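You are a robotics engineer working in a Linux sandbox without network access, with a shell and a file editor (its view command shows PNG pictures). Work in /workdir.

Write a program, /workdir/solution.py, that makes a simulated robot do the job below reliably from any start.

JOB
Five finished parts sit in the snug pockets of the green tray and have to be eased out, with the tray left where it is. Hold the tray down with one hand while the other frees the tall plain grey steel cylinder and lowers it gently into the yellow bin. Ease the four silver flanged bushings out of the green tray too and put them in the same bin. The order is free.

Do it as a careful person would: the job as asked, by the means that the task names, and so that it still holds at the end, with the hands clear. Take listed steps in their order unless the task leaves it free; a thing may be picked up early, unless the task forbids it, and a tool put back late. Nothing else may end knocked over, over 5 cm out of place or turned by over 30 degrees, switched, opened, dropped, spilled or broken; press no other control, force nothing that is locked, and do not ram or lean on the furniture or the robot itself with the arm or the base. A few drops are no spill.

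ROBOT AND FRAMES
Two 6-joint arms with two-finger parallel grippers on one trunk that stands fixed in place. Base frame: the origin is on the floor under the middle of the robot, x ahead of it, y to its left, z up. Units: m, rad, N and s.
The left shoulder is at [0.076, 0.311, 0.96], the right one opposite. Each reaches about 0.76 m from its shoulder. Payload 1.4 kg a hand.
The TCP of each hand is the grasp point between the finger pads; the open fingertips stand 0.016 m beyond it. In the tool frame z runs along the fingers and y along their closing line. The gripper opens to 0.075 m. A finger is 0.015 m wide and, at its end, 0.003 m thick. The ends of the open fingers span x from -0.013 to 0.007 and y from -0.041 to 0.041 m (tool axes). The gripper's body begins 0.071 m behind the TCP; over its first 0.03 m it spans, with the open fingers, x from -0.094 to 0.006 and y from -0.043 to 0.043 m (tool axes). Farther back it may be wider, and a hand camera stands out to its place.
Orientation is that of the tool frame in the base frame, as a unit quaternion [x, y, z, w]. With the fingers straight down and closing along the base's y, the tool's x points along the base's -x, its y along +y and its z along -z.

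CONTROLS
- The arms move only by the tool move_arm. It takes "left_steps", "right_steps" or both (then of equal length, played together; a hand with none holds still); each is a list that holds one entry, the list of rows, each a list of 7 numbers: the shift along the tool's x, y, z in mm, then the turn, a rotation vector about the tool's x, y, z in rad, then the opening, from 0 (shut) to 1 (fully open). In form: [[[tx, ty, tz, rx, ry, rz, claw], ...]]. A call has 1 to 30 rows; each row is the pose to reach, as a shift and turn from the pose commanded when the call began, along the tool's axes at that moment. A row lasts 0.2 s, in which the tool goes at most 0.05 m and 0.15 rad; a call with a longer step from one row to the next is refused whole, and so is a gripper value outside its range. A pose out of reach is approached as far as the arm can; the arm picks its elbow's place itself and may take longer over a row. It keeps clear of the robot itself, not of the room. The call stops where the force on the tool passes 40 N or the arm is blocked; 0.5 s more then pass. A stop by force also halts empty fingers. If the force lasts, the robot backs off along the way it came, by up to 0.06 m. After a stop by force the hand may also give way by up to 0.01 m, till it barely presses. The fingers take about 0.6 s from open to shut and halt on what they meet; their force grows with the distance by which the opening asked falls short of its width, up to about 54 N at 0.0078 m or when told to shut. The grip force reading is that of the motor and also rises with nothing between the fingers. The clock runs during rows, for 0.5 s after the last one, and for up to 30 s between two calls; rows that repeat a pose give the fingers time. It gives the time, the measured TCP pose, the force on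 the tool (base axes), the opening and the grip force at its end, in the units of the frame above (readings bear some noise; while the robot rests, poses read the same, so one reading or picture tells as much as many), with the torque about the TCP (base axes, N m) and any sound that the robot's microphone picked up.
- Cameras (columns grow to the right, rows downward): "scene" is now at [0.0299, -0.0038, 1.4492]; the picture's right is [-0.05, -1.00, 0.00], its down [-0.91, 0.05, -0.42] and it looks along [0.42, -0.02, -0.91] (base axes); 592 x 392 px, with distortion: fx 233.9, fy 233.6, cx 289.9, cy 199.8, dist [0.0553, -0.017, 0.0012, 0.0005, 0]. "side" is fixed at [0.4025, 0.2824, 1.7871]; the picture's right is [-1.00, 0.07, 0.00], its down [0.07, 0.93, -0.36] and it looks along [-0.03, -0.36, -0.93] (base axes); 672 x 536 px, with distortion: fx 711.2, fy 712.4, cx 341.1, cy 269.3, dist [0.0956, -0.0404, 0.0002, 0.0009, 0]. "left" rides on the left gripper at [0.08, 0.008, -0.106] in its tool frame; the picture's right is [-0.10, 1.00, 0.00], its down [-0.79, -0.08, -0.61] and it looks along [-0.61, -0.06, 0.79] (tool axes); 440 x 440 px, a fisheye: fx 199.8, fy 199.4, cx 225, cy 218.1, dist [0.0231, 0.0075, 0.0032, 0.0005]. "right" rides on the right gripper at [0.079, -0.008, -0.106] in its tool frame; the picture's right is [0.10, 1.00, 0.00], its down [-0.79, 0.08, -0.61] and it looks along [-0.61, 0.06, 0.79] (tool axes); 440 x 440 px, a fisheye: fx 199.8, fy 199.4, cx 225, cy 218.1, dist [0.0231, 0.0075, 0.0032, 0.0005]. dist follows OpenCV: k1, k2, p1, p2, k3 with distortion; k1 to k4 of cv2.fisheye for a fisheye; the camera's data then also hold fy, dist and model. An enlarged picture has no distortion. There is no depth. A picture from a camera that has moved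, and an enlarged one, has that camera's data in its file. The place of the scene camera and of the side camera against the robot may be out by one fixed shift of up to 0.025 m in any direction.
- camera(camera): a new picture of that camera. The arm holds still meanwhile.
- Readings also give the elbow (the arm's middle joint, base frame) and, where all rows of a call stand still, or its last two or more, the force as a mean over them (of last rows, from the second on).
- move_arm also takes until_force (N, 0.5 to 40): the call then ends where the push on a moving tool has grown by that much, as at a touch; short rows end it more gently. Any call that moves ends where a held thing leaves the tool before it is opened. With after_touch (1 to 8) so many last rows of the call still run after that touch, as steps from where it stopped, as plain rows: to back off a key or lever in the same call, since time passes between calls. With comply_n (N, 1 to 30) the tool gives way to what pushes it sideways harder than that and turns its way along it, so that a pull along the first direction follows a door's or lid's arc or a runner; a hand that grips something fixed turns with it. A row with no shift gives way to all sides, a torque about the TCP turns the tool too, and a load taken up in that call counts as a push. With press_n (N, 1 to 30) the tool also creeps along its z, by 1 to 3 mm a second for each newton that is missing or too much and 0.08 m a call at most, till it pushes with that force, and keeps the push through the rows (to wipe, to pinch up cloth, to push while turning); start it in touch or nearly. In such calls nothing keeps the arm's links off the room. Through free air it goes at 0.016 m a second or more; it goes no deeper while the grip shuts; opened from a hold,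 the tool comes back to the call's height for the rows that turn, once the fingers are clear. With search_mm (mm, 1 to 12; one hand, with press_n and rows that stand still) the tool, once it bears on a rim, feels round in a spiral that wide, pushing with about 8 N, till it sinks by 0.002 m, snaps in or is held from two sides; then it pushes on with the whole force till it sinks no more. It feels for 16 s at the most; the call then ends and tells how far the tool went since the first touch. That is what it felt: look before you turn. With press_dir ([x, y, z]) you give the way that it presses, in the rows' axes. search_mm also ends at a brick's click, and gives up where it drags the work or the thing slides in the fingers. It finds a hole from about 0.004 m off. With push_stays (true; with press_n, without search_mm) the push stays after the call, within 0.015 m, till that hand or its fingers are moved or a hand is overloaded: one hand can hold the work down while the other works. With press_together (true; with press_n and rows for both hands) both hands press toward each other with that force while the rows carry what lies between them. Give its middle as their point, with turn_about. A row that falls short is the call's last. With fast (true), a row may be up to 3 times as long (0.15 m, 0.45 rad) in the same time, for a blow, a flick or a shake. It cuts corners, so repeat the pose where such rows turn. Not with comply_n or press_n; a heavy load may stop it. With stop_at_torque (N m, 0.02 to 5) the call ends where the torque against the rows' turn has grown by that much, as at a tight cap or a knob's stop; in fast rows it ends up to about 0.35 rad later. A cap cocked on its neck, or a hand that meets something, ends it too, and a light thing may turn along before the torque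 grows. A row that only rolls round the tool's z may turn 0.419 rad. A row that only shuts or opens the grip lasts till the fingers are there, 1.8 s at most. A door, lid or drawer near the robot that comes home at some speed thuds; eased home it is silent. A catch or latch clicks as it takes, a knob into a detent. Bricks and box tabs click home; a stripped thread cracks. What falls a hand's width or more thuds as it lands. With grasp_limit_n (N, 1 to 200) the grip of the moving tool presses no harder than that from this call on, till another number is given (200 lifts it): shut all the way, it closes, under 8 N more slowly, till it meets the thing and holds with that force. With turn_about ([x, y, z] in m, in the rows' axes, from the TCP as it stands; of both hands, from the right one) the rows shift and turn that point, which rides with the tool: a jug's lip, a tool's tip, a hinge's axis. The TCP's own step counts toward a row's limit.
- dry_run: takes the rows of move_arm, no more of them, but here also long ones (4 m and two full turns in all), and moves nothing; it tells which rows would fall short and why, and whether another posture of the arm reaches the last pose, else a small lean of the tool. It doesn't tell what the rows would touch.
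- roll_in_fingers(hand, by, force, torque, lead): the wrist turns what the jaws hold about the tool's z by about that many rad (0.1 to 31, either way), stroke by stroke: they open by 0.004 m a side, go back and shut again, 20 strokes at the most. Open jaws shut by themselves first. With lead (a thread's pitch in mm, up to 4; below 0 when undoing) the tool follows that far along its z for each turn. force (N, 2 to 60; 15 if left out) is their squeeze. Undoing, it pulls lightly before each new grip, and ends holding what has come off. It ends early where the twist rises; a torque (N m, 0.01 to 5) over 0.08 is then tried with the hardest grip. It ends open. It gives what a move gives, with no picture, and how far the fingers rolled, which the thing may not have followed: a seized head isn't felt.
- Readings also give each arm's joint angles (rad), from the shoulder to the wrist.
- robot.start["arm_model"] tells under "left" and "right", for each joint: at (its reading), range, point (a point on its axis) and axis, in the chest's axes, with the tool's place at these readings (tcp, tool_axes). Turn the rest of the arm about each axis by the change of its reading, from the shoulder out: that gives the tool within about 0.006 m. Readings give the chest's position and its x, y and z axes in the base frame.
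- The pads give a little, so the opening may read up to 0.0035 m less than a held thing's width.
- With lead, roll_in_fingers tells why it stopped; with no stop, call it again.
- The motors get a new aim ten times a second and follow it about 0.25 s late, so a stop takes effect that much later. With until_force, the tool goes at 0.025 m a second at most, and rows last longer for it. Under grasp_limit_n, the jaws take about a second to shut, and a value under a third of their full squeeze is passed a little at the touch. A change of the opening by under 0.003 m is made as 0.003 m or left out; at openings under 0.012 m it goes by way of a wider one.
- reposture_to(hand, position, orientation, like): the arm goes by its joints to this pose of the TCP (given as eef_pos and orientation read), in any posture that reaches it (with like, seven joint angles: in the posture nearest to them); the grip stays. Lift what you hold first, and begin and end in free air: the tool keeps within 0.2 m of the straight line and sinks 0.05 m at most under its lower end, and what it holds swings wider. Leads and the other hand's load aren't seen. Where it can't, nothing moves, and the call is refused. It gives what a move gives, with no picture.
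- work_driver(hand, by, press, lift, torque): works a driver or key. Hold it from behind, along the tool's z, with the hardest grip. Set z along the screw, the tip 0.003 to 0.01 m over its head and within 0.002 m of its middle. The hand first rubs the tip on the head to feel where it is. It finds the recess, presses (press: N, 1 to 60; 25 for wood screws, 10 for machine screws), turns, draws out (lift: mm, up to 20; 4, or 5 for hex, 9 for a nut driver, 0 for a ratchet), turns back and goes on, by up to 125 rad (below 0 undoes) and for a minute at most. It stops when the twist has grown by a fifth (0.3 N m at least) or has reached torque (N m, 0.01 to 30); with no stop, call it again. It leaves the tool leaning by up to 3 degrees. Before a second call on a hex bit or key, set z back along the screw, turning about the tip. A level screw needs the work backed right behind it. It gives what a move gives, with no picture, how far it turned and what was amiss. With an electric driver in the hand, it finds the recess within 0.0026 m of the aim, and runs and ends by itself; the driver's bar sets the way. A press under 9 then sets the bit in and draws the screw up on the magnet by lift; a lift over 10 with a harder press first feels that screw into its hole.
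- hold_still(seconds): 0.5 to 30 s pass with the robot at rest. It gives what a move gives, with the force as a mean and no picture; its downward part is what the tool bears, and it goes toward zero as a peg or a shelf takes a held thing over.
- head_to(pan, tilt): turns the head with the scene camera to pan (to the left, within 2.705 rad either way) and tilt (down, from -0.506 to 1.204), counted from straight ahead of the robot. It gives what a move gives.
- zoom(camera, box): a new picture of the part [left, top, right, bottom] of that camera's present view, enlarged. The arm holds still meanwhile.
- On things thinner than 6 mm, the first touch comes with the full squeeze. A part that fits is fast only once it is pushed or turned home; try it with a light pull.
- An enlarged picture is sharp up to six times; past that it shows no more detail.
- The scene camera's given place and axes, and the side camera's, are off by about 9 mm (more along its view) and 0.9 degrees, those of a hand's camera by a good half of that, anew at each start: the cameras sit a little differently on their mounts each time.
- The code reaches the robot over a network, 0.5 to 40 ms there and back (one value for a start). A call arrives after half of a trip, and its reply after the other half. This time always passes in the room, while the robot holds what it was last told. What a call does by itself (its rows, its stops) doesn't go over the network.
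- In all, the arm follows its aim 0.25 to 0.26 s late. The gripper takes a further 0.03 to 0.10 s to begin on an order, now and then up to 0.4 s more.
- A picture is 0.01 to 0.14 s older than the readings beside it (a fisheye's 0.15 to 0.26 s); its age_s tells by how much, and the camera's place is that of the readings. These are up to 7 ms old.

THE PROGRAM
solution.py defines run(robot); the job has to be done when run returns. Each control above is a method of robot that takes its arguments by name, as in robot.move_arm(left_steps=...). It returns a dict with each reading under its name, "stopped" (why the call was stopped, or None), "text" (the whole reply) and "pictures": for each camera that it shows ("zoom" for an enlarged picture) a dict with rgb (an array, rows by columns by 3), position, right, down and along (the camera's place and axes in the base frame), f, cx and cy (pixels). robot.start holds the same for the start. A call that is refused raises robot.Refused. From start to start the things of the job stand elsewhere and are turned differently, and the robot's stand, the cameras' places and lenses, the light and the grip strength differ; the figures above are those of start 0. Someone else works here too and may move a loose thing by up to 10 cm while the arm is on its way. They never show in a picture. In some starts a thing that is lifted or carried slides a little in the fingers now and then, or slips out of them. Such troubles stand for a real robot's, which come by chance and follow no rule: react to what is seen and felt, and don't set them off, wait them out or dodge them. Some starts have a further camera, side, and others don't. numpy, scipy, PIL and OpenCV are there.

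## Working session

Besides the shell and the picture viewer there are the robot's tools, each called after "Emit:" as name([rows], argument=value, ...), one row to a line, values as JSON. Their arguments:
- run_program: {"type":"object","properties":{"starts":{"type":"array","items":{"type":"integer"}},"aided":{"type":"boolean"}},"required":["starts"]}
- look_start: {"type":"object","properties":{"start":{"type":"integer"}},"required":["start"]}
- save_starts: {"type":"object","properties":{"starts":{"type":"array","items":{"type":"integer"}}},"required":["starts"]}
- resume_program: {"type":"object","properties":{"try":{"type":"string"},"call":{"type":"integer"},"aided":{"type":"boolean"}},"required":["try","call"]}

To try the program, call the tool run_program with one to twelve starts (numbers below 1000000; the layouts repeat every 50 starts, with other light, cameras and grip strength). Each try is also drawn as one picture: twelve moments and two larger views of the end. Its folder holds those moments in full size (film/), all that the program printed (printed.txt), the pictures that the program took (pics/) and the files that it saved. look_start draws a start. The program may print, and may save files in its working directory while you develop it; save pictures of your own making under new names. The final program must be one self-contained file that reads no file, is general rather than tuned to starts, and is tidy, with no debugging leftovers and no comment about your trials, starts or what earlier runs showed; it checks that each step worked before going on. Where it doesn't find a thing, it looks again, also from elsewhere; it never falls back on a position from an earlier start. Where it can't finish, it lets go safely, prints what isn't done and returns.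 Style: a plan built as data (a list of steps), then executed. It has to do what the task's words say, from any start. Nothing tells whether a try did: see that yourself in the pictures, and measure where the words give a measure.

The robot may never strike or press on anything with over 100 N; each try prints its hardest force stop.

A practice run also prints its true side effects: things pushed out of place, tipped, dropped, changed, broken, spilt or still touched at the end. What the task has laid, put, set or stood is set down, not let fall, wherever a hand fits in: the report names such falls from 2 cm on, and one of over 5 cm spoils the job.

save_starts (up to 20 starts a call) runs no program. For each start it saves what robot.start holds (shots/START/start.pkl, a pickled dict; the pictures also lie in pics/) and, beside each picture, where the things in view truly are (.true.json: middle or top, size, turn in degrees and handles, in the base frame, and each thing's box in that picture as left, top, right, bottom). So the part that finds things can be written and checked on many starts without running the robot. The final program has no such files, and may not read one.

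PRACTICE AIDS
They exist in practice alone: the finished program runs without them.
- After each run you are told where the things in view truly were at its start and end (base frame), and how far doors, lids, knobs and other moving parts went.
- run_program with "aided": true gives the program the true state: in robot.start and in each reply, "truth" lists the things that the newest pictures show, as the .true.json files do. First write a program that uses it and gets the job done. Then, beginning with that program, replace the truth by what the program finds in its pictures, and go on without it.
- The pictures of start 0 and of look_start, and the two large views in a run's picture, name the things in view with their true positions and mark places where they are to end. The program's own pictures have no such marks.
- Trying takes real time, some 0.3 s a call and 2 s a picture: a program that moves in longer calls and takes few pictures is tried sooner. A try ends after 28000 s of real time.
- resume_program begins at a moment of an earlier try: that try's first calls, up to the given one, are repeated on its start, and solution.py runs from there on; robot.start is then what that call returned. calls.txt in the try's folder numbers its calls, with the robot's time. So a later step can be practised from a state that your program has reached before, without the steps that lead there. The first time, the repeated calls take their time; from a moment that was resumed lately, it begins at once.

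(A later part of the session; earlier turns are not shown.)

```bash
cd /workdir; cat src/p3_belief.py src/p4_plan.py
```

```text
# ------------------------------------------------------------------ what the robot believes

@dataclass(eq=False)
class Part:
    kind: Kind
    on: str               # "tray", "bin", "bench", or the hand that holds it
    middle: np.ndarray    # in the frame of that, like the axis
    axis: np.ndarray
    seated: bool = True   # it has not left its pocket
    lost: bool = False    # it is not known to be where it last was
    setbacks: int = 0

    def footing(self):
        """The form in which it rests, and the frame under it."""
        rise = self.axis[2]
        if abs(rise) > 0.64:
            form, up = FLANGE_UP if rise < 0 and self.kind is BUSHING else UPRIGHT[self.kind], self.axis * np.sign(rise)
            return form, frame(self.middle - up * form.height / 2, turn(unit(np.cross(UP, up)) * np.arccos(min(up[2], 1))))
        radius, low, high = self.kind.drums[0]
        up = unit(UP - rise * self.axis)
        axes = np.stack([self.axis, np.cross(up, self.axis), up], -1)
        return LYING[self.kind], frame(self.middle + self.axis * (low + high) / 2 - up * radius, axes)


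class Belief:
    """One Kalman filter over the places of tray, bin and bench and the errors of arms and head."""

    ARM = [0.015] * 3 + [0.03] * 3 + [0.003] * 3      # joint offsets and a shift
    SPREAD = {"left": ARM, "right": ARM, "scene": [0.018] * 3 + [0.015] * 3,
              "tray": [0.3, 0.3, 1.0], "bin": [0.3, 0.3, 1.0], "bench": [0.005]}

    def __init__(self):
        ends = np.cumsum([len(s) for s in self.SPREAD.values()])
        self.slot = {name: slice(end - len(s), end) for (name, s), end in zip(self.SPREAD.items(), ends)}
        self.state = np.zeros(ends[-1])
        self.moved = set()
        self.cover = np.diag(np.concatenate(list(self.SPREAD.values())) ** 2)

    def of(self, name, state=None):
        return (self.state if state is None else state)[self.slot[name]]

    def thing(self, name, state=None):
        x, y, yaw = (0, 0, 0) if name == "bench" else self.of(name, state)
        return frame([x, y, BENCH_HEIGHT + self.of("bench", state)[0]], turn([0, 0, yaw]))

    def tool(self, hand, q, state=None):
        error = self.of(hand, state)
        return frame(error[6:]) @ chain(hand, q + error[:6])[0]

    def joints(self, hand, pose):
        error = self.of(hand)
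        return angles(hand, frame(-error[6:]) @ pose) - error[:6]

    def balls(self, hand, q, gap):
        error = self.of(hand)
        centres, radii = balls(hand, np.atleast_2d(q) + error[:6], gap)
        return centres + error[6:], radii

    def camera(self, picture, state=None):
        if picture.camera == "scene":
            return picture.pose @ nudge(self.of("scene", state))
        return self.tool(picture.camera, picture.joints, state) @ picture.mount

    def doubt(self, name, spread):
        self.cover[self.slot[name], self.slot[name]] += np.diag(np.square(spread))

    def put(self, name, pose):
        """Forgets where a thing was and starts afresh from this pose."""
        self.of(name)[:] = pose[0, 3], pose[1, 3], np.arctan2(pose[1, 0], pose[0, 0])
        self.doubt(name, self.SPREAD[name])

    def learn(self, picture, name, sighting, gate=np.inf):
        """Takes in a thing's pose in a camera's frame, unless it is more surprising than the gate."""
        def miss(state):
            return offset(sighting.pose, inv(self.camera(picture, state)) @ self.thing(name, state))

        state = self.state
        for _ in range(2):
            here = miss(state)
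            slope = np.array([miss(state + step) - here for step in np.eye(len(state)) * 1e-5]).T / 1e-5
            news = slope @ (state - self.state) - here
            weight = inv(slope @ self.cover @ slope.T + sighting.cover)
            gain = self.cover @ slope.T @ weight
            state = self.state + gain @ news
        if news @ weight @ news > gate:
            return False
        cover = self.cover - gain @ slope @ self.cover
        self.state, self.cover = state, (cover + cover.T) / 2
        return True

    def learn_moved(self, picture, name, sighting):
        """Takes in a sighting of a thing at a new place, provided that it stands on the bench there."""
        state, cover = self.state.copy(), self.cover.copy()
        self.put(name, self.camera(picture) @ sighting.pose)
        if self.learn(picture, name, sighting, gate=40):
            self.moved.add(name)
            return True
        self.state, self.cover = state, cover
        return False


@dataclass
class Arm:
    joints: np.ndarray = None    # as read
    gap: float = FULL_OPENING    # as read
    aim: np.ndarray = None       # the pose last commanded
    opening: float = FULL_OPENING
    mount: np.ndarray = None     # the camera in the tool's frame
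    load: float = 0.0            # downward force on the fingers; below zero while they press
    part: Part = None
    grip: "Stance" = None        # in which it took that part
    stance: "Stance" = None      # where it last came down, till it has risen again


# ------------------------------------------------------------------ choosing poses and ways

class Setback(Exception):
    """A step did not work out."""


# A tool pose for work at a spot, both in the frame of a thing. The hand comes down from rise above
# it, with its fingers that far open; margin is the least by which it clears things and its own limits.
Stance = namedtuple("Stance", "hand thing form rise opening load spot pose tilt cost margin", defaults=[0.0])
TILTS = np.radians([-20, -10, 0, 10, 20, 30, 40, 48, 55])
PRESS = 6.0       # N with which the tray is held down
RELAY_COST = 5.0
SPACING = 0.051   # between the middles of parts in the bin
PLATFORM = block(frame(), (-0.2, -0.47, 0.82), (0.16, 0.47, 0.885))


def cheapest(stances, key):
    best = {}
    for stance in stances:
        if key(stance) not in best or stance.cost < best[key(stance)].cost:
            best[key(stance)] = stance
    return best


def grasp(stance):
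    return stance.hand, stance.tilt


def spot_of(stance):
    return tuple(stance.spot)


def grip_pose(form, heading, tilt, sideways=0.0):
    """The tool's pose in the frame under a part."""
    axes = turn(vec(np.cos(heading) * sideways, np.sin(heading) * sideways, 0)) @ attitude(heading, tilt)
    return frame(vec(0, 0, form.tips + 0.009 * np.cos(tilt) + 0.008 * np.sin(tilt)) - axes @ PINCH, axes)


class Planner:
    """Finds stances and ways that the arms reach without touching anything."""

    def __init__(self, belief, arms, parts):
        self.belief, self.arms, self.parts = belief, arms, parts
        self.fences, self.shunned = [PLATFORM], []
        self.bench_spots = np.zeros((0, 3))

    def support(self, name):
        return self.belief.tool(name, self.arms[name].joints) if name in SIDE else self.belief.thing(name)

    def place(self, part):
        """A part's middle and axis in the room."""
        return carry(self.support(part.on), part.middle), self.support(part.on)[:3, :3] @ part.axis

    def transfer(self, part, on):
        middle, axis = self.place(part)
        part.on, part.middle, part.axis = on, carry(inv(self.support(on)), middle), axis @ self.support(on)[:3, :3]

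    def envelope(self, part):
        """An upright cylinder round a part."""
        (middle, axis), form = self.place(part), UPRIGHT[part.kind]
        level, upright = norm(axis[:2]), abs(axis[2])
        half = UP * (form.height / 2 * upright + form.radius * level)
        radius = min(form.radius + form.height / 2 * level, math.hypot(form.radius, form.height / 2))
        return block(frame(middle), -half, half, 0.002, radius)

    def fence_off_background(self):
        """Keeps the arms out of the unsurveyed room behind the tray."""
        tray = self.belief.thing("tray")
        behind = -np.sign(carry(inv(tray), np.zeros(3))[1])
        toward_bin = np.sign((inv(tray) @ self.belief.thing("bin"))[0, 3])
        self.fences = [PLATFORM, block(tray, (-0.6 * toward_bin, 0.17 * behind, 0), (0.03 * toward_bin, 0.6 * behind, 1))]

    def solids(self, without=None, wall_margin=0.0):
        tray, box = self.belief.thing("tray"), self.belief.thing("bin")
        out = [block(self.belief.thing("bench"), (-2, -2, -1), (2, 2, 0))] + self.fences
        x, y, z = TRAY * [0.5, 0.5, 1]
        out += [block(tray, (i * PITCH - WALL / 2, -y, 0), (i * PITCH + WALL / 2, y, z), wall_margin) for i in range(-2, 3)]
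        out += [block(tray, (-x, i * PITCH - WALL / 2, 0), (x, i * PITCH + WALL / 2, z), wall_margin) for i in range(-1, 2)]
        out += [block(box, low, high) for low, high in BIN_WALLS]
        return out + [self.envelope(part) for part in self.parts if part is not without and part.on not in SIDE]

    def room(self, hand, q, gap, solids, laden=False, other=False):
        """Clearance of each row of joint angles from each solid and, last, from the other arm."""
        centres, radii = self.belief.balls(hand, q, gap)
        radii = radii + 0.006 * (radii > 0.011)
        part = self.arms[hand].part
        if laden and part:
            form = UPRIGHT[part.kind]
            centres = np.concatenate([centres, carry(self.belief.tool(hand, np.atleast_2d(q)), [part.middle])], 1)
            radii = np.r_[radii, math.hypot(form.radius, form.height / 2)]
        gaps = [(distance(solid, centres) - radii).min(1) for solid in solids]
        if other:
            partner = self.arms[OTHER[hand]]
            gaps.append(self.apart(centres, radii, *self.belief.balls(OTHER[hand], partner.joints, partner.gap)))
        return np.array(gaps).T

    @staticmethod
    def apart(centres, radii, other_centres, other_radii):
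        between = cdist(centres.reshape(-1, 3), other_centres.reshape(-1, 3)) - np.tile(other_radii, len(other_centres))
        return (between.min(1).reshape(centres.shape[:2]) - radii).min(1) - 0.006

    def descent(self, stance):
        """Joint angles from above a stance down to it."""
        pose = self.belief.thing(stance.thing) @ stance.pose
        return np.array([self.belief.joints(stance.hand, raised(pose, height))
                         for height in np.linspace(stance.rise, 0, 2 + int(stance.rise / 0.06))])

    def rank(self, batch, solids):
        """The stances of a batch (a Stance of arrays) that the hand can come down to, best first."""
        q = self.descent(batch)
        play = np.minimum(q - JOINT_LOW, JOINT_HIGH - q).min(0)
        costs = batch.cost + np.exp(-play.clip(0) / 0.15).sum(1) + 0.3 * q[-1, :, 4] ** 2 + 0.1 * q[-1, :, 5] ** 2
        margins = (play * [0.1, 0.1, 0.04, 0.1, 0.1, 0.1]).min(1)
        keep = np.flatnonzero(margins > -0.002)
        room = np.full((len(keep), 1), np.inf)
        for level in q[::-1]:
            room = np.minimum(room, self.room(batch.hand, level[keep], batch.opening, solids))
            keep, room = keep[room.min(1) > -0.002], room[room.min(1) > -0.002]
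        lead = batch.load * compliance(batch.hand, q[-1, keep])[1]
        costs = costs[keep] + np.exp(-room / 0.006).sum(1) + 2 * (lead / MOST_LEAD) ** 4
        margins = np.min([margins[keep], room.min(1), (MOST_LEAD - lead) / 2], axis=0)
        poses = batch.pose[keep]
        if batch.thing != "bin":
            to_bin = inv(self.belief.thing("bin")) @ self.belief.thing(batch.thing)
            for height in (0.025, batch.rise):
                eyes = (to_bin @ raised(poses, height) @ self.arms[batch.hand].mount)[:, :3, 3]
                costs += hits_bin(eyes, carry(to_bin, batch.spot[keep]))
        for failed in self.shunned:
            if (failed.hand, failed.thing) == (batch.hand, batch.thing):
                costs += 3 * (norm((poses - failed.pose)[:, :3] * [1, 1, 1, 15], axis=(1, 2)) < 0.5)
        return [Stance(*batch[:6], batch.spot[keep[i]], poses[i], batch.tilt[keep[i]], costs[i], margins[i])
                for i in np.argsort(costs)]

    def bearing(self, hand, thing, spots):
        """Heading from the arm's base to each spot, in the thing's frame."""
        away = spots - carry(inv(self.belief.thing(thing)), arm_base(hand))
        return np.arctan2(away[..., 1], away[..., 0])

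    def grips(self, hand, part, form, thing, feet):
        """Stances in which a hand grips a part that rests on one of these frames of the tray or the bench."""
        if form.lying:
            index, heading, tilt, sideways = lattice(range(len(feet)), [0, np.pi], TILTS, np.linspace(-0.6, 0.6, 7)).T
        else:
            index, heading, tilt, sideways = lattice(range(len(feet)), np.radians(range(-110, 111, 10)), TILTS, [0]).T
        feet = feet[index.astype(int)]
        spots = feet[:, :3, 3]
        poses = feet @ grip_pose(form, heading + (0 if form.lying else self.bearing(hand, thing, spots)), tilt, sideways)
        costs = 1.5 * np.arccos(-poses[:, 2, 2].clip(-1, 1)) ** 2 + 5 * poses[:, 2, 1] ** 2
        opening = FULL_OPENING if thing == "bench" else form.opening + 0.008 * (not part.seated)
        return self.rank(Stance(hand, thing, form, 0.065, opening, part.kind.weight, spots, poses, tilt, costs), self.solids(part))

    def bin_stances(self, hand, kind, form):
        """Stances over the free spots of the bin's floor, some of them leaning sideways."""
        x, y = BIN[:2] / 2 - WALL - 0.037
        spots = lattice(np.linspace(-x, x, 5), np.linspace(-y, y, 10), [FLOOR])
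        for inside in self.parts:
            if inside.on == "bin":
                spots = spots[norm((spots - inside.middle)[:, :2], axis=1) > form.radius + inside.footing()[0].radius + 0.004]
        leans = [0] if form is UPRIGHT[CYLINDER] else [-0.36, -0.18, 0, 0.18, 0.36]
        index, heading, tilt, sideways = lattice(range(len(spots)), np.radians(range(0, 360, 15)), TILTS, leans).T
        spots = spots[index.astype(int)]
        poses = frame(spots + vec(0, 0, 0.02 * np.abs(sideways))) @ grip_pose(form, heading, tilt, sideways)
        return self.rank(Stance(hand, "bin", form, BIN[2] + 0.02, form.opening, kind.weight, spots, poses, tilt, 0), self.solids())

    def touchdowns(self, stances, tilt):
        """The best of these stances, shifted so that a part gripped at this tilt settles on the spot when let go."""
        form = stances[0].form
        spots, poses, costs = (np.array([getattr(s, field) for s in stances]) for field in ("spot", "pose", "cost"))
        feet = poses @ inv(grip_pose(form, 0, tilt))
        up = feet[:, :3, 2]
        lean = np.arcsin(np.abs(feet[:, 2, 0])) if form.lying else np.arccos(up[:, 2].clip(-1, 1))
        foot = spots + form.radius * (unit(up * [1, 1, 0]) * (1 - np.cos(lean))[:, None] + vec(0, 0, np.sin(lean)))
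        head = carry(self.belief.thing("bin"), foot + 0.7 * form.height * up)
        solids = self.solids()
        fits = (lean < form.lean) & (np.min([distance(solid, head) for solid in solids], axis=0) > 0.52 * form.width)
        extra = 6 * (lean / form.lean) ** 2
        best = np.flatnonzero(fits)[np.argsort((costs + extra)[fits])[:150]]
        poses = frame(foot - feet[:, :3, 3]) @ poses
        return self.rank(stances[0]._replace(spot=spots[best], pose=poses[best], tilt=tilt + 0 * best, cost=extra[best]), solids)

    def packing_costs(self, count):
        """For each spot of the bin, how much harder it gets to place this many more parts once it is taken."""
        stances = [s for hand in SIDE for s in self.bin_stances(hand, BUSHING, UPRIGHT[BUSHING]) if s.margin > 0.002]
        best = cheapest([s._replace(cost=s.cost + 12 * (min(s.tilt, 0) ** 2 + s.pose[2, 1] ** 2)) for s in stances], spot_of)
        spots, costs = np.reshape(list(best), (-1, 3)), np.array([s.cost for s in best.values()])
        clash = cdist(spots, spots) < SPACING
        sets = np.zeros((1, 0), int)
        for _ in range(count):
            row, more = np.nonzero(~clash[sets].any(1) & (np.arange(len(spots)) > sets.max(1, initial=-1)[:, None]))
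            sets = np.c_[sets[row], more] if len(row) else sets
        totals = costs[sets].sum(1) - costs[sets].sum(1).min()

        @functools.cache
        def cost(spot):
            return totals[~(norm(spots - spot, axis=1) < SPACING)[sets].any(1)].min(initial=12.0)

        return cost

    def bin_goals(self, part, form):
        """Stances in the bin for each hand and tilt of grip."""
        def packed(stances):
            return [s._replace(cost=s.cost + packing(spot_of(s))) for s in stances]

        packing = self.packing_costs(sum(p is not part and p.on != "bin" for p in self.parts))
        goals = []
        for hand in SIDE:
            stances = packed(self.bin_stances(hand, part.kind, form))
            goals += [goal for tilt in TILTS if stances for goal in packed(self.touchdowns(stances, tilt))]
        return goals

    def bench_stances(self, part, form):
        """Stances of both hands over the free spots of the bench."""
        middles = carry(self.belief.thing("bench"), self.bench_spots + UP * 0.005)
        standing = [block(self.belief.thing(name), -size / 2, size / 2) for name, size in (("tray", TRAY), ("bin", BIN))]
        standing += [self.envelope(p) for p in self.parts if p.on == "bench" and p is not part]
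        spots = self.bench_spots[np.min([distance(solid, middles) for solid in standing], axis=0) > form.radius + 0.018]
        turns = turn(vec(0, 0, np.radians(range(0, 180 if form.lying else 1, 30))))
        return [s for hand in SIDE for s in self.grips(hand, part, form, "bench", frame(spots[:, None], turns).reshape(-1, 4, 4))]

    def destinations(self, part, form, margin):
        """For each hand and tilt of grip, where to take the part: to the bin, or first to the bench."""
        in_bin, on_bench = self.bin_goals(part, form), self.bench_stances(part, form)
        sure = cheapest([s for s in in_bin if s.margin > margin + 0.003], grasp)
        onward = cheapest([s._replace(cost=s.cost + sure[grasp(s)].cost) for s in on_bench
                           if s.margin > margin + 0.005 and grasp(s) in sure], spot_of)
        relays = [s._replace(cost=s.cost + onward[spot_of(s)].cost + RELAY_COST) for s in on_bench if spot_of(s) in onward]
        return cheapest([s for s in in_bin + relays if s.margin > margin], grasp)

    def holds(self, hand):
        """Stances in which the shut fingertips stand in an empty pocket."""
        taken = [part.middle[:2] for part in self.parts if part.on == "tray"]
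        spots = POCKETS[cdist(POCKETS[:, :2], taken).min(1) > 0.04]
        index, heading, tilt, roll = lattice(range(len(spots)), np.radians(range(-75, 76, 15)),
                                             np.radians([0, 15, 25, 35, 45, 52, 58]), np.radians([-90, -50, 0, 50, 90])).T
        spots = spots[index.astype(int)]
        heading = heading + self.bearing(hand, "tray", spots)
        axes = attitude(heading, tilt, roll)
        ahead = vec(np.cos(heading), np.sin(heading), 0) * 0.006 * np.tan(tilt)[:, None]
        batch = Stance(hand, "tray", None, 0.06, 0.0, PRESS, spots, frame(spots + ahead - axes @ FINGERTIP, axes), tilt, 1.5 * tilt ** 2)
        holds = [s for s in self.rank(batch, self.solids(wall_margin=0.005)) if s.margin > 0]
        if holds and self.arms[hand].load < 0:
            holds.append(self.arms[hand].stance._replace(cost=holds[0].cost - 1.5))
        return holds

    def hold_beside(self, grip, holds):
        """The best of these holds that leaves room for the gripping hand, or None."""
        hand = OTHER[grip.hand]
        q = self.belief.joints(hand, self.belief.thing("tray") @ np.array([hold.pose for hold in holds]))
        room = self.apart(*self.belief.balls(hand, q, 0.0), *self.belief.balls(grip.hand, self.descent(grip), 0.06)) - 0.012
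        costs = np.where(room > 0, [hold.cost for hold in holds] + 2 * np.exp(-np.abs(room) / 0.012), np.inf)
        return holds[costs.argmin()]._replace(cost=costs.min()) if np.isfinite(costs.min()) else None

    def route(self, part):
        """The best hold on the tray (None for a part on the bench), grip and destination; None if there is no way."""
        form, foot = part.footing()
        goals = self.destinations(part, form, 0.0)
        options = []
        for hand in SIDE:
            grips = [g for g in self.grips(hand, part, form, part.on, foot[None]) if g.margin > 0 and grasp(g) in goals]
            grips.sort(key=lambda g: g.cost + goals[grasp(g)].cost)
            holds = self.holds(OTHER[hand]) if grips and part.on == "tray" else []
            least = min((hold.cost for hold in holds), default=0)
            for grip in grips:
                goal = goals[grasp(grip)]
                if any(option[0] < grip.cost + goal.cost + least for option in options):
                    break
                hold = self.hold_beside(grip, holds) if holds else None
                if hold or part.on != "tray":
                    options.append((grip.cost + goal.cost + (hold.cost if hold else 0), hold, grip, goal))
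        return min(options, key=lambda option: option[0])[1:] if options else None

    def crowded(self, stance):
        """Whether the other arm, as it stands, is in the way of a stance."""
        return self.room(stance.hand, self.descent(stance), stance.opening, [], laden=True, other=True).min() < 0.02

    def viewpoints(self, hand, point, height):
        """Joint angles from which the hand's camera overlooks a point from at least this height, best first."""
        heading, tilt, heights = lattice(np.radians([0, -35, 35]), np.radians([-15, 0, 15, 30, 45]), height + np.arange(3) * 0.05).T
        axes = attitude(heading + self.bearing(hand, "bench", point), tilt)
        spots = np.tile(point * [1, 1, 0], (len(tilt), 1))
        poses = frame(spots - axes[:, :, 2] * (heights / np.cos(tilt))[:, None], axes)
        solids = [solid if solid is PLATFORM else solid._replace(margin=0.03) for solid in self.solids()]
        stances = self.rank(Stance(hand, "bench", None, 0.0, FULL_OPENING, 0.0, spots, poses, tilt, tilt + 5 * heights), solids)
        return [self.descent(s)[0] for s in stances if s.margin > 0 and not self.crowded(s)]

    def low_near_bin(self, hand, q):
        """Whether the arm would be where the bin could stand if someone shifted it."""
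        zone = block(self.belief.thing("bin"), BIN * [-0.5, -0.5, 0], BIN * [0.5, 0.5, 0.98], rounding=0.11)
        return self.room(hand, q, self.arms[hand].gap, [zone], laden=True)[:, 0] < 0

    def way(self, hand, goal):
        """Corners of a way through free air to these joint angles."""
        arm, solids = self.arms[hand], self.solids()
        ends = np.array([arm.joints, goal])
        end_room = self.room(hand, ends, arm.gap, solids, laden=True, other=True)
        lever = np.array([0.5, 0.5, 0.35, 0.24, 0.17, 0.08])
        dice = np.random.default_rng(0)
        back, up = lattice([0, 0.03, 0.07], [0.04, 0.08, 0.12]).T
        above = [self.belief.joints(hand, frame(vec(-back * np.cos(q[0]), -back * np.sin(q[0]), up)) @ self.belief.tool(hand, q))
                 for q in ends]

        def free(q, margin):
            gone = cdist(q * lever, ends * lever)[..., None]
            needed = np.minimum(margin, (end_room - 0.003 + 0.12 * gone).min(1))
            return (self.room(hand, q, arm.gap, solids, laden=True, other=True) > needed).all(1)

        for margin, count in ((0.03, 150), (0.02, 400), (0.008, 800)):
            q = ends[0] + dice.random((count, 1)).round(0) * (ends[1] - ends[0])
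            q = q + dice.random((count, 1)) * dice.normal([0, -0.3, 0.2, 0, 0, 0], 0.35, (count, 6))
            q = np.vstack([q, *above])
            nodes = np.vstack([ends, q[in_range(q) & free(q, margin)]])
            low = self.low_near_bin(hand, nodes)
            lengths = cdist(nodes * lever, nodes * lever) * (1 + 2 * (low | low[:, None])) + 0.04
            checked = set()
            for _ in range(count):
                before = dijkstra(lengths, indices=1, return_predecessors=True)[1]
                if before[0] < 0:
                    break
                trail = [0]
                while trail[-1] != 1:
                    trail.append(before[trail[-1]])
                for a, b in itertools.pairwise(trail):
                    if (a, b) not in checked and not free(np.linspace(nodes[a], nodes[b], int(lengths[a, b] / 0.01)), margin).all():
                        lengths[a, b] = lengths[b, a] = 0
                        break
                    checked.add((a, b))
                else:
                    return nodes[trail[1:]]
        raise Setback(f"the {hand} arm finds no free way")
```

```bash
cd /workdir; cat src/p5_work.py src/debug.py src/ed.py; cat dev/t3.py dev/par.sh dev/lg.sh
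```

```text
# ------------------------------------------------------------------ moving and looking

PRESS = 6.0                          # N with which the tray is held down
BRISK, STEADY, GENTLE = 0.035, 0.012, 0.004   # m a row
FINGER_BOX = [115, 125, 335, 345]    # the fingers in a hand's picture
HEAD_POSES = [(-0.05, 1.05), (0.4, 1.1), (-0.5, 1.05), (0.0, 0.8)]


def rest_pose(hand, wide=False):
    side = SIDE[hand]
    return frame([0.07, 0.53 * side, 1.03] if wide else [0.2, 0.46 * side, 1.02], attitude((1.5 if wide else 0.8) * side, 0))


class Body:
    """Drives the arms and takes pictures, and keeps the belief up to date."""

    def __init__(self, robot):
        self.robot, self.belief, self.parts = robot, Belief(), []
        self.arms = {hand: Arm() for hand in SIDE}
        self.planner = Planner(self.belief, self.arms, self.parts)
        self.overview, self.lost = None, False
        self.note(robot.start)
        for hand, arm in self.arms.items():
            arm.aim = chain(hand, arm.joints)[0]
            arm.mount = inv(arm.aim) @ Picture(hand, robot.start["pictures"][hand]).pose

    def note(self, reply):
        for hand, arm in self.arms.items():
            if f"{hand}_eef_pos" in reply:
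                axes = Rotation.from_quat(reply[f"{hand}_orientation"]).as_matrix()
                arm.joints, arm.gap = angles(hand, frame(reply[f"{hand}_eef_pos"], axes)), reply[f"{hand}_finger_gap"]

    def call(self, control, **arguments):
        try:
            reply = getattr(self.robot, control)(**arguments)
        except self.robot.Refused as refusal:
            raise Setback(f"{control} was refused: {refusal}") from refusal
        self.note(reply)
        return reply

    def tool(self, hand):
        return self.belief.tool(hand, self.arms[hand].joints)

    def reposture(self, hand, pose):
        """Commands a pose outright, after which the rows of move_arm count from it."""
        self.call("reposture_to", hand=hand, position=pose[:3, 3].tolist(),
                  orientation=Rotation.from_matrix(pose[:3, :3]).as_quat().tolist())
        self.arms[hand].aim = pose

    def command(self, hand, poses):
        """Plays commanded poses, one a row."""
        arm = self.arms[hand]
        for batch in np.array_split(poses, math.ceil(len(poses) / 30)):
            rows = [[*(offset(arm.aim, pose) * [1000, 1000, 1000, 1, 1, 1]).tolist(), arm.opening / FULL_OPENING]
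                    for pose in batch]
            reply = self.call("move_arm", **{f"{hand}_steps": [rows]})
            arm.aim = batch[-1]
            trouble = reply["stopped"] or next((key for key in reply if "out of reach" in key), None)
            if trouble:
                arm.aim = chain(hand, arm.joints)[0]
                self.reposture(hand, arm.aim)
                raise Setback(f"the {hand} arm stopped short: {trouble}")

    def drive(self, hand, corners, pace):
        """Moves through joint angles, leading the soft joints by what load and friction take away."""
        arm = self.arms[hand]
        track = [arm.joints]
        for corner in corners:
            line = chain(hand, np.linspace(track[-1], corner, 9))[0]
            steps = np.array([offset(a, b) for a, b in itertools.pairwise(line)])
            rows = math.ceil(8 * max(norm(steps[:, :3], axis=1).max(), 0.3 * norm(steps[:, 3:], axis=1).max(), 1e-6) / pace)
            share = np.r_[0.3, 0.65, np.ones(rows), 0.65, 0.3] if pace > STEADY else np.ones(rows)
            track += list(track[-1] + (corner - track[-1]) * (share.cumsum() / share.sum())[:, None])
        track = np.array(track)
        direction = np.clip(np.diff(track, axis=0) / 0.0006, -1, 1)
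        sag = np.array([leverage(hand, q) for q in track[1:]]) * arm.load / STIFFNESS
        aims = track[1:] + sag + STICTION * direction
        aims = np.vstack([np.linspace(angles(hand, arm.aim), aims[0], 3)[1:-1], aims, aims[-1]])
        aims[:, 2] = aims[:, 2].clip(BEND + 0.15)
        gone = norm(track[-1] - track[0])
        self.belief.doubt(hand, np.array([0.004] * 3 + [0.012] * 3 + [0.002] * 3) * min(1.0, 0.15 + gone))
        self.command(hand, chain(hand, aims)[0])

    def slide(self, hand, pose, pace):
        """Moves the tool along a straight line to its true pose."""
        start = self.tool(hand)
        step = offset(start, pose)
        shares = np.linspace(0, 1, 2 + int(norm(step[:3]) / 0.02))[1:]
        corners = self.belief.joints(hand, np.array([start @ nudge(step * share) for share in shares]))
        self.drive(hand, corners.clip(JOINT_LOW - [0, 0, 0.15, 0.05, 0.1, 0.05], JOINT_HIGH + 0.05), pace)

    def travel(self, hand, joints):
        """Goes through free air, and looks round before it dips below the bin's rim."""
        arm = self.arms[hand]
        corners = self.planner.way(hand, joints)
        dips = np.flatnonzero(np.diff(1 * self.planner.low_near_bin(hand, np.vstack([arm.joints, corners]))) > 0)
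        for number, leg in enumerate(np.split(corners, dips)):
            if number:
                self.watch()
            if len(leg):
                self.drive(hand, leg, BRISK * (0.7 if arm.part else 1))

    def press(self, hand, force):
        """Bears straight down with this force where the fingers stand."""
        arm = self.arms[hand]
        arm.load = -force
        aim = arm.joints + leverage(hand, arm.joints) * arm.load / STIFFNESS
        self.command(hand, chain(hand, np.linspace(angles(hand, arm.aim), aim, 5)[1:])[0])

    def set_fingers(self, hand, opening, rows=1):
        arm = self.arms[hand]
        if opening != arm.opening:
            arm.opening = opening
            self.command(hand, np.array([arm.aim] * rows))

    def picture(self, camera, box=None):
        reply = self.call("zoom", camera=camera, box=box) if box else self.call("camera", camera=camera)
        picture = Picture(camera, reply["pictures"]["zoom" if box else camera])
        if camera in self.arms:
            arm = self.arms[camera]
            picture.joints, picture.mount, picture.gap = arm.joints, arm.mount, arm.gap
        covers = [self.belief.balls(hand, arm.joints, arm.gap) for hand, arm in self.arms.items()]
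        centres, radii = [c[0] for c, _ in covers], [r + 0.003 for _, r in covers]
        feet = [(self.tool(hand) @ arm.foot, arm.part.kind) for hand, arm in self.arms.items() if arm.part]
        feet += [(frame(self.belief.place(part)), part.kind) for part in self.parts if part.on == "tray"]
        for foot, kind in feet:
            centres.append(carry(foot, vec(0, 0, np.array([0.4, 0.75]) * kind.height)))
            radii.append([kind.width * 0.55] * 2)
        centres, radii = carry(inv(self.belief.camera(picture)), np.vstack(centres)), np.concatenate(radii)
        apart = norm(centres, axis=1) > radii + 0.03
        picture.screens = centres[apart], radii[apart]
        return picture

    def expected(self, picture, name):
        return inv(self.belief.camera(picture)) @ self.belief.thing(name)

    def close_up(self, picture, points, border=6):
        """An enlarged picture of these points of the room."""
        pixels = picture.pixels(carry(inv(self.belief.camera(picture)), points))
        limit = np.array(picture.rgb.shape[1::-1])
        box = np.r_[(pixels.min(0) - border).clip(0, limit - 20), (pixels.max(0) + border).clip(20, limit)]
        return self.picture(picture.camera, box.astype(int).tolist())

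    def observe(self, picture, name):
        """Learns from the tray or the bin in a picture; tells whether it was seen."""
        expected = self.expected(picture, name)
        near = [expected] + guesses(picture, name, expected, 0.03, np.radians([-5, 0, 5]), 1)
        sighting = sight(picture, name, near, least=20, share=0.72)
        if sighting and self.belief.learn(picture, name, sighting, gate=60):
            return True
        sighting = sight(picture, name, near + guesses(picture, name, expected, 0.125, np.radians(range(-40, 41, 8)), 5))
        if not sighting:
            return False
        if self.belief.learn(picture, name, sighting, gate=60):
            return True
        return self.belief.learn_moved(picture, name, sighting)

    def look(self, camera, *names):
        """Looks for these things; gives the names of those seen, and fails if one has been moved."""
        if camera == "scene":
            around = [carry(self.belief.thing(name), lattice([-0.17, 0.17], [-0.17, 0.17], [0.03])) for name in names]
            picture = self.close_up(self.overview, np.vstack(around))
        else:
            picture = self.picture(camera)
        self.belief.moved.clear()
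        seen = {name for name in names if self.observe(picture, name)}
        if self.belief.moved:
            raise Setback(f"the {self.belief.moved.pop()} has been moved")
        if "bin" in set(names) - seen and bin_missing(picture, self.expected(picture, "bin")):
            self.lost = True
            raise Setback("the bin is not where it was")
        return seen

    def watch(self):
        """Makes sure, by whichever camera sees them, that tray and bin still stand where they did."""
        any("bin" in self.look(camera, "tray", "bin") for camera in ("scene", "right", "left"))


# ------------------------------------------------------------------ the steps of the job

class Worker(Body):
    def fold_back(self):
        """Raises the hands from where they stand, parks them, and measures their cameras' places."""
        self.finger_views = {}
        for hand, arm in self.arms.items():
            self.drive(hand, [np.where([0, 1, 1, 1, 0, 0], angles(hand, rest_pose(hand)), arm.joints)], BRISK)
            self.finger_views[hand] = [self.picture(hand, FINGER_BOX)]
            self.reposture(hand, rest_pose(hand))
            self.finger_views[hand].append(self.picture(hand, FINGER_BOX))

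    def find_from_head(self, picture, name):
        """Searches the whole bench for the tray or the bin; gives an enlarged picture of it, or None."""
        middle = self.expected(picture, "bench") @ frame([0.4, 0, 0])
        for guess in guesses(picture, name, middle, 0.55, np.radians(range(0, 180, 10)), 1):
            self.belief.put(name, self.belief.camera(picture) @ guess)
            view = self.close_up(picture, carry(self.belief.thing(name), lattice([-0.15, 0.15], [-0.15, 0.15], [0.03])))
            poses = guesses(view, name, self.expected(view, name), 0.04, np.radians(range(-20, 21, 4)), 3)
            sighting = sight(view, name, poses + [pose @ frame(rotation=turn(UP * np.pi)) for pose in poses if name == "bin"])
            if sighting and self.belief.learn_moved(view, name, sighting):
                return view
        return None

    def find_things(self):
        """Finds tray and bin with the head's camera, turning the head and drawing the arms back if need be."""
        for attempt, (pan, tilt) in enumerate(HEAD_POSES):
            if attempt == 1:
                for hand in SIDE:
                    self.reposture(hand, rest_pose(hand, wide=True))
            self.call("head_to", pan=pan, tilt=tilt)
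            self.belief.doubt("scene", [0.005] * 6)
            self.overview = self.picture("scene")
            views = [self.find_from_head(self.overview, name) for name in ("tray", "bin")]
            if all(views):
                self.tray_views = views[:1]
                self.planner.fence_off_background()
                return
        raise Setback("the tray and the bin are not both in sight")

    def inspect(self):
        """Lets each hand look at tray and bin to learn its own errors, and finds what is in which pocket."""
        for hand, arm in self.arms.items():
            names = ["tray", "bin"] if hand == "left" else ["bin", "tray"]
            for name in names:
                for joints in self.planner.viewpoints(hand, self.belief.thing(name)[:3, 3])[:3]:
                    self.travel(hand, joints)
                    if len(self.finger_views[hand]) < 3:
                        self.finger_views[hand].append(self.picture(hand, FINGER_BOX))
                        arm.mount = camera_mount(self.finger_views[hand], arm.mount)
                    picture = self.picture(hand)
                    if self.observe(picture, name):
                        self.tray_views += [picture] * (name == "tray")
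                        break
            self.park(hand)
        cylinder, bushings = pocket_contents([(view, self.expected(view, "tray")) for view in self.tray_views])
        if len(bushings) != 4:
            raise Setback(f"{len(bushings)} bushings are seen in the tray")
        self.parts += [Part(CYLINDER, "tray", cylinder)] + [Part(BUSHING, "tray", pocket) for pocket in bushings]
        self.find_bench_spots()

    def find_bench_spots(self):
        """Bare spots of the bench beside and behind the tray, where a part can wait."""
        tray = self.belief.thing("tray")
        behind = -np.sign(carry(inv(tray), np.zeros(3))[1])
        bin_at = (inv(tray) @ self.belief.thing("bin"))[0, 3]
        spots = carry(tray, lattice(np.arange(-0.1, abs(bin_at), 0.025) * np.sign(bin_at), np.arange(-0.05, 0.11, 0.025) * behind, [0]))
        self.planner.bench_spots = spots * [1, 1, 0]

    def park(self, hand):
        self.rise(hand)
        joints = angles(hand, rest_pose(hand))
        if norm(joints - self.arms[hand].joints) > 0.1:
            self.travel(hand, joints)

    def rise(self, hand):
        """Takes a hand straight up from where it came down."""
        arm = self.arms[hand]
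        if arm.stance:
            top = (self.belief.thing(arm.stance.thing) @ arm.stance.pose)[2, 3] + arm.stance.rise
            arm.load = max(arm.load, 0)
            self.slide(hand, raised(self.tool(hand), max(0, top - self.tool(hand)[2, 3])), STEADY)
            arm.stance = None

    def come_down(self, stance, pose, heights):
        """Brings a hand over its stance and lowers it by stages, correcting by sight at each."""
        hand, landmark = stance.hand, "bin" if stance.thing == "bin" else "tray"

        def goal(height):
            return raised(self.belief.thing(stance.thing) @ pose, height)

        self.travel(hand, self.belief.joints(hand, goal(stance.rise)))
        self.watch()
        if not self.look(hand, landmark):
            raise Setback(f"the {hand} hand does not see the {landmark}")
        self.slide(hand, goal(stance.rise), STEADY)
        self.arms[hand].stance = stance
        for height in heights:
            self.slide(hand, goal(height), STEADY)
            self.look(hand, landmark)
            if norm((self.tool(hand) - goal(height))[:2, 3]) > 0.002:
                self.slide(hand, goal(height), GENTLE)
        return goal

    def hold_tray(self, stance):
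        hand, arm = stance.hand, self.arms[stance.hand]
        self.rise(hand)
        self.set_fingers(hand, 0.0)
        goal = self.come_down(stance, stance.pose, [0.02])
        self.slide(hand, goal(0), GENTLE)
        self.press(hand, PRESS / 2)
        self.press(hand, PRESS)
        if abs(self.tool(hand)[2, 3] - goal(0)[2, 3]) > 0.006:
            raise Setback(f"the {hand} hand does not bear on the pocket's floor")

    def pick(self, part, stance):
        hand, arm = stance.hand, self.arms[stance.hand]
        self.rise(hand)
        self.set_fingers(hand, part.kind.opening if part.on == "tray" else FULL_OPENING)
        goal = self.come_down(stance, stance.pose, [part.kind.height - part.kind.tips + 0.008])
        self.slide(hand, goal(0), GENTLE)
        if norm(offset(self.tool(hand), goal(0))[:3]) > 0.0015:
            self.slide(hand, goal(0), GENTLE)
        self.set_fingers(hand, 0.0, rows=3)
        if abs(arm.gap - part.kind.width) > 0.005:
            raise Setback(f"the {hand} hand missed the {part.kind.name}")
        start = self.tool(hand)
        arm.part, arm.foot, arm.load = part, inv(start) @ frame(self.belief.place(part)), part.kind.weight
        part.on, arm.tilt = "hand", stance.tilt
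        self.slide(hand, raised(start, 0.024), GENTLE * 0.6)
        self.rise(hand)

    def put(self, stance):
        hand, arm = stance.hand, self.arms[stance.hand]
        part = arm.part
        foot = stance.pose @ arm.foot
        pose = frame(stance.spot - foot[:3, 3] + UP * part.kind.radius * norm(foot[:2, 2])) @ stance.pose
        goal = self.come_down(stance, pose, [0.08, 0.025] if stance.thing == "bin" else [0.025])
        for height in (0.012, 0.004, 0.0, -0.004, -0.008, -0.012, -0.016):
            self.slide(hand, goal(height), GENTLE * 0.6)
            if self.tool(hand)[2, 3] - goal(height)[2, 3] > 0.004:
                break
        arm.load = 0.0
        self.slide(hand, self.tool(hand), GENTLE)
        part.on, part.spot = stance.thing, carry(inv(self.belief.thing(stance.thing)) @ self.tool(hand) @ arm.foot, np.zeros(3))
        part.spot[2] = stance.spot[2]
        arm.part = None
        self.set_fingers(hand, part.kind.opening, rows=3)
        self.rise(hand)

    def take(self, part):
        """Picks a part up; from the tray, while the other hand holds that down."""
        self.watch()
        hold, grip, _ = self.planner.route(part)
        helper = self.arms[OTHER[grip.hand]]
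        if not (hold and helper.load < 0 and helper.stance.pose is hold.pose):
            if hold:
                self.park(grip.hand)
                self.hold_tray(hold)
            else:
                self.park(OTHER[grip.hand])
        self.pick(part, grip)

    def set_down(self, part):
        """Puts the part in hand into the bin, or on the bench if it cannot get there in this grip."""
        hand = next(hand for hand, arm in self.arms.items() if arm.part is part)
        self.watch()
        goal = self.planner.destinations(part, hand).get((hand, self.arms[hand].tilt))
        if not goal:
            self.park(OTHER[hand])
            raise Setback(f"there is no room to set the {part.kind.name} down")
        self.put(goal)

    def deliver(self, kind):
        """Takes the next part of this kind into the bin."""
        box = self.belief.thing("bin")[:3, 3]
        part = min((p for p in self.parts if p.kind is kind and p.on != "bin"),
                   key=lambda p: norm(self.belief.place(p) - box) if p.on == "tray" else 0)
        while part.on != "bin":
            {"tray": self.take, "bench": self.take, "hand": self.set_down}[part.on](part)

    def recover(self):
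        """Lifts every hand that was on its way down."""
        for hand, arm in self.arms.items():
            if arm.part and arm.gap < 0.01:
                self.picture("scene"); self.picture(hand); raise RuntimeError("slip")
            if arm.load >= 0:
                self.rise(hand)
        if self.lost:
            self.lost = False
            self.clear_hands()
            self.find_things()

    def clear_hands(self):
        for hand in SIDE:
            self.park(hand)


Step = namedtuple("Step", "title action arguments")


def make_plan():
    return [Step("fold the arms back", Worker.fold_back, ()),
            Step("find the tray and the bin", Worker.find_things, ()),
            Step("inspect the tray and the bin", Worker.inspect, ()),
            Step("put the steel cylinder into the bin", Worker.deliver, (CYLINDER,)),
            *[Step(f"put bushing {n} into the bin", Worker.deliver, (BUSHING,)) for n in (1, 2, 3, 4)],
            Step("take the hands clear", Worker.clear_hands, ())]


def run(robot):
    worker = Worker(robot)
    for step in make_plan():
        for _ in range(5):
            try:
                worker.recover()
                step.action(worker, *step.arguments)
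                break
            except Setback as setback:
                print(f"{step.title}: {setback}")
        else:
            return


# ---- DEBUG
import pickle, time, traceback, copy
np.set_printoptions(precision=1, suppress=True, linewidth=220)
LOG, CALLS, SEEN = [], [], []
def D(*a): LOG.append(f"{len(CALLS):3d} " + " ".join(str(x) for x in a))
def wrap(cls, name):
    def deco(f):
        old = getattr(cls, name); setattr(cls, name, lambda self, *a, **k: f(old, self, *a, **k))
    return deco
@wrap(Body, "call")
def _(old, s, control, **k):
    r = old(s, control, **k); CALLS.append((control, "", k, r))
    if r.get("stopped") or any("reach" in x for x in r) or "sound" in r["text"] or "heard" in r["text"]: D("!!", r["text"][:1500] if r.get("stopped") else [(a, b) for a, b in r.items() if not a.startswith(("left_", "right_", "text", "pict", "chest", "head", "truth"))])
    if "truth" in r and control in ("camera",):
        now = {}
        for t in r["truth"]:
            if t["name"] in ("steel blank", "flanged bushing", "parts bin") or t["name"] == "pocket tray" and t["size"][1] > .1:
                key = (t["name"][:3], tuple(t["centre"]), t.get("yaw") if t["name"][0] == "p" else None, t.get("tilt"))
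                if key not in s.__dict__.setdefault("_t", set()): s._t.add(key); D("   TRUTH", key)
    return r
@wrap(Body, "slide")
def _(old, s, hand, pose, pace):
    old(s, hand, pose, pace); r = CALLS[-1][3]
    D("  slide", hand, "z %.1f" % ((pose[2, 3] - s.belief.thing("bench")[2, 3]) * 1000), "err", (s.tool(hand)[:3, 3] - pose[:3, 3]) * 1000, "defl", ((angles(hand, s.arms[hand].aim) - s.arms[hand].joints) * 1000).round(), "F", r[hand + "_contact_force"], "gap", s.arms[hand].gap)
@wrap(Body, "travel")
def _(old, s, hand, q):
    old(s, hand, q); D(" travel", hand, "t", CALLS[-1][3]["t"], "err", (s.tool(hand)[:3, 3] - s.belief.tool(hand, q)[:3, 3]) * 1000, "gap", s.arms[hand].gap)
@wrap(Belief, "learn")
def _(old, s, picture, name, sighting, **k):
    c0 = inv(s.thing(name)) @ s.camera(picture); t0 = s.thing(name); ok = old(s, picture, name, sighting, **k); c1 = inv(s.thing(name)) @ s.camera(picture)
    m = inv(picture.mount) if picture.mount is not None else np.eye(4)
    D("   learn", picture.camera, name, ok, sighting.matched, "%.2f" % sighting.share, "news", ((inv(sighting.pose) @ m)[:3, 3] - (c0 @ m)[:3, 3]) * 1000, "left", ((inv(sighting.pose) @ m)[:3, 3] - (c1 @ m)[:3, 3]) * 1000, "thing", (s.thing(name)[:3, 3] - t0[:3, 3]) * 1000)
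    return ok
@wrap(Body, "observe")
def _(old, s, picture, name, *a, **k):
    e = s.expected(picture, name); ok = old(s, picture, name, *a, **k)
    if not ok: D("   NOT SEEN", picture.camera, name)
    SEEN.append(dict(call=picture.n, name=name, ok=ok, before=e, after=s.expected(picture, name), screens=picture.screens, world=s.belief.camera(picture), mount=picture.mount, bench=s.belief.thing("bench"),
                     parts=[(p.kind.name, p.on, s.belief.place(p) if p.on in ("tray", "bin", "bench") else None) for p in s.parts], foot={h: a.foot for h, a in s.arms.items() if a.part}))
    return ok
@wrap(Body, "picture")
def _(old, s, *a, **k):
    p = old(s, *a, **k); p.n = len(CALLS); return p
@wrap(Planner, "route")
def _(old, s, part, *a):
    t0 = time.process_time(); out = old(s, part, *a)
    D("ROUTE", part.kind.name, part.on, *[f"| {x.hand} {x.thing} {x.spot * 1000} tilt {np.degrees(x.tilt):.0f} side {np.degrees(x.pose[2, 1]):.0f} cost {x.cost:.1f}" for x in out if x], "%.1fs" % (time.process_time() - t0))
    return out
_init = Setback.__init__
def _i(s, *a): D("SETBACK", *a); _init(s, *a)
Setback.__init__ = _i
_run = run
def run(robot):
    try: _run(robot)
    except Exception: D(traceback.format_exc()); print(traceback.format_exc()[-200:])
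    open("dbg.txt", "w").write("\n".join(LOG) + "\n"); pickle.dump((robot.start, CALLS), open("log.pkl", "wb")); pickle.dump(SEEN, open("seen.pkl", "wb"))
def sub(f,*pairs):
    s=open('/workdir/src/'+f).read()
    for a,b in pairs:
        assert s.count(a)==1,(f,a,s.count(a))
        s=s.replace(a,b)
    open('/workdir/src/'+f,'w').write(s)
def between(f,a,b,new):
    s=open('/workdir/src/'+f).read(); i=s.index(a); j=s.index(b,i) if b else len(s)
    open('/workdir/src/'+f,'w').write(s[:i]+new+s[j:])
from common import *
import sys,time
exec(open('../src/core.py').read())
def world(s,shift=0):
    st,th=load(s); B=Belief(); t=thing(th,'pocket tray'); b=thing(th,'parts bin')
    B.put('tray',frame(t['centre'],rz(np.radians(t['yaw'])))); B.put('bin',frame(np.array(b['centre'])+shift,rz(np.radians(b['yaw']))))
    parts=[Part(k,'tray',np.array([i*PITCH/2,j*PITCH/2,FLOOR+UPRIGHT[k].height/2]),UP) for k,i,j in((CYLINDER,3,-1),(BUSHING,1,1),(BUSHING,-1,-1),(BUSHING,-1,1),(BUSHING,-3,1))]
    arms={h:Arm(joints=angles(h,frame([.22,.42*k,1.02],rz(.6*k)@DOWNWARD)),mount=frame([.08,.008*k,-.106])) for h,k in SIDE.items()}
    P=Planner(B,arms,parts); P.fence_off_background()
    P.bench_spots=carry(B.thing('tray'),lattice(np.arange(-.1,.3,.025),np.arange(-.05,.11,.025),[0]))*[1,1,0]
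    return B,P,parts,arms
def simulate(B,P,parts,arms,rng):
    out=[]
    while True:
        todo=[p for p in parts if p.on!='bin' and not p.lost]
        if not todo: break
        p,route=next(((p,r) for p in todo for r in [P.route(p)] if r),(None,None))
        if p is None: out.append('FAIL'+str([(p.kind.name[0],p.on,[(len(P.grips(h,p,p.footing()[0],p.on,p.footing()[1][None])),len(P.bin_stances(h,p.kind,p.footing()[0])),len(P.holds(OTHER[h]))) for h in SIDE]) for p in todo])); break
        txt=p.kind.name[0].replace('f','').replace('s','C:')
        for n in range(4):
            if not route: txt+='STUCK'; p.lost=True; break
            hold,grip,goal=route
            for a in arms.values(): a.load=0
            if hold:
                same=arms[hold.hand].stance is not None and arms[hold.hand].stance.pose is hold.pose
                arms[hold.hand].load=-5; arms[hold.hand].stance=hold; txt+='=' if same else 'h%d'%np.degrees(hold.tilt+.001)
            arms[grip.hand].stance=None
            lean=np.degrees(np.arccos(min(1,(goal.pose@inv(grip_pose(goal.form,0,goal.tilt)))[2,2])))
            txt+='%s%d'%(grip.hand[0].upper(),np.degrees(grip.tilt+.001))+('/%.0f(%.0f)'%(lean,goal.cost) if goal.thing=='bin' else '')
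            p.on=goal.thing;p.middle=goal.spot+UP*goal.form.height/2+rng.normal(0,.002,3)*[1,1,0]; p.seated=False
            if p.on=='bin': break
            route=P.route(p)
        else: txt+='LOOP'; p.lost=True
        out.append(txt)
    return ' | '.join(out)
if __name__=='__main__':
  for s in eval(sys.argv[1]):
    try: W=world(s)
    except IndexError: print(s,'no truth'); continue
    t0=time.time(); print(s,simulate(*W,np.random.default_rng(s)),'%.0fs'%(time.time()-t0),flush=True)
export OMP_NUM_THREADS=1 OPENBLAS_NUM_THREADS=1; timeout 560 python $1 "range(0,50,2)" > o1.txt 2>&1 & timeout 560 python $1 "range(1,50,2)" > o2.txt 2>&1; wait; sort -n -s o1.txt o2.txt
grep "^ *[0-9]\+ \|^stopped\|Error" /workdir/runs/$1/dbg.txt | grep -v "${2:-learn\|NOT SEEN\|TRUTH}" | cut -c1-${3:-200}
```

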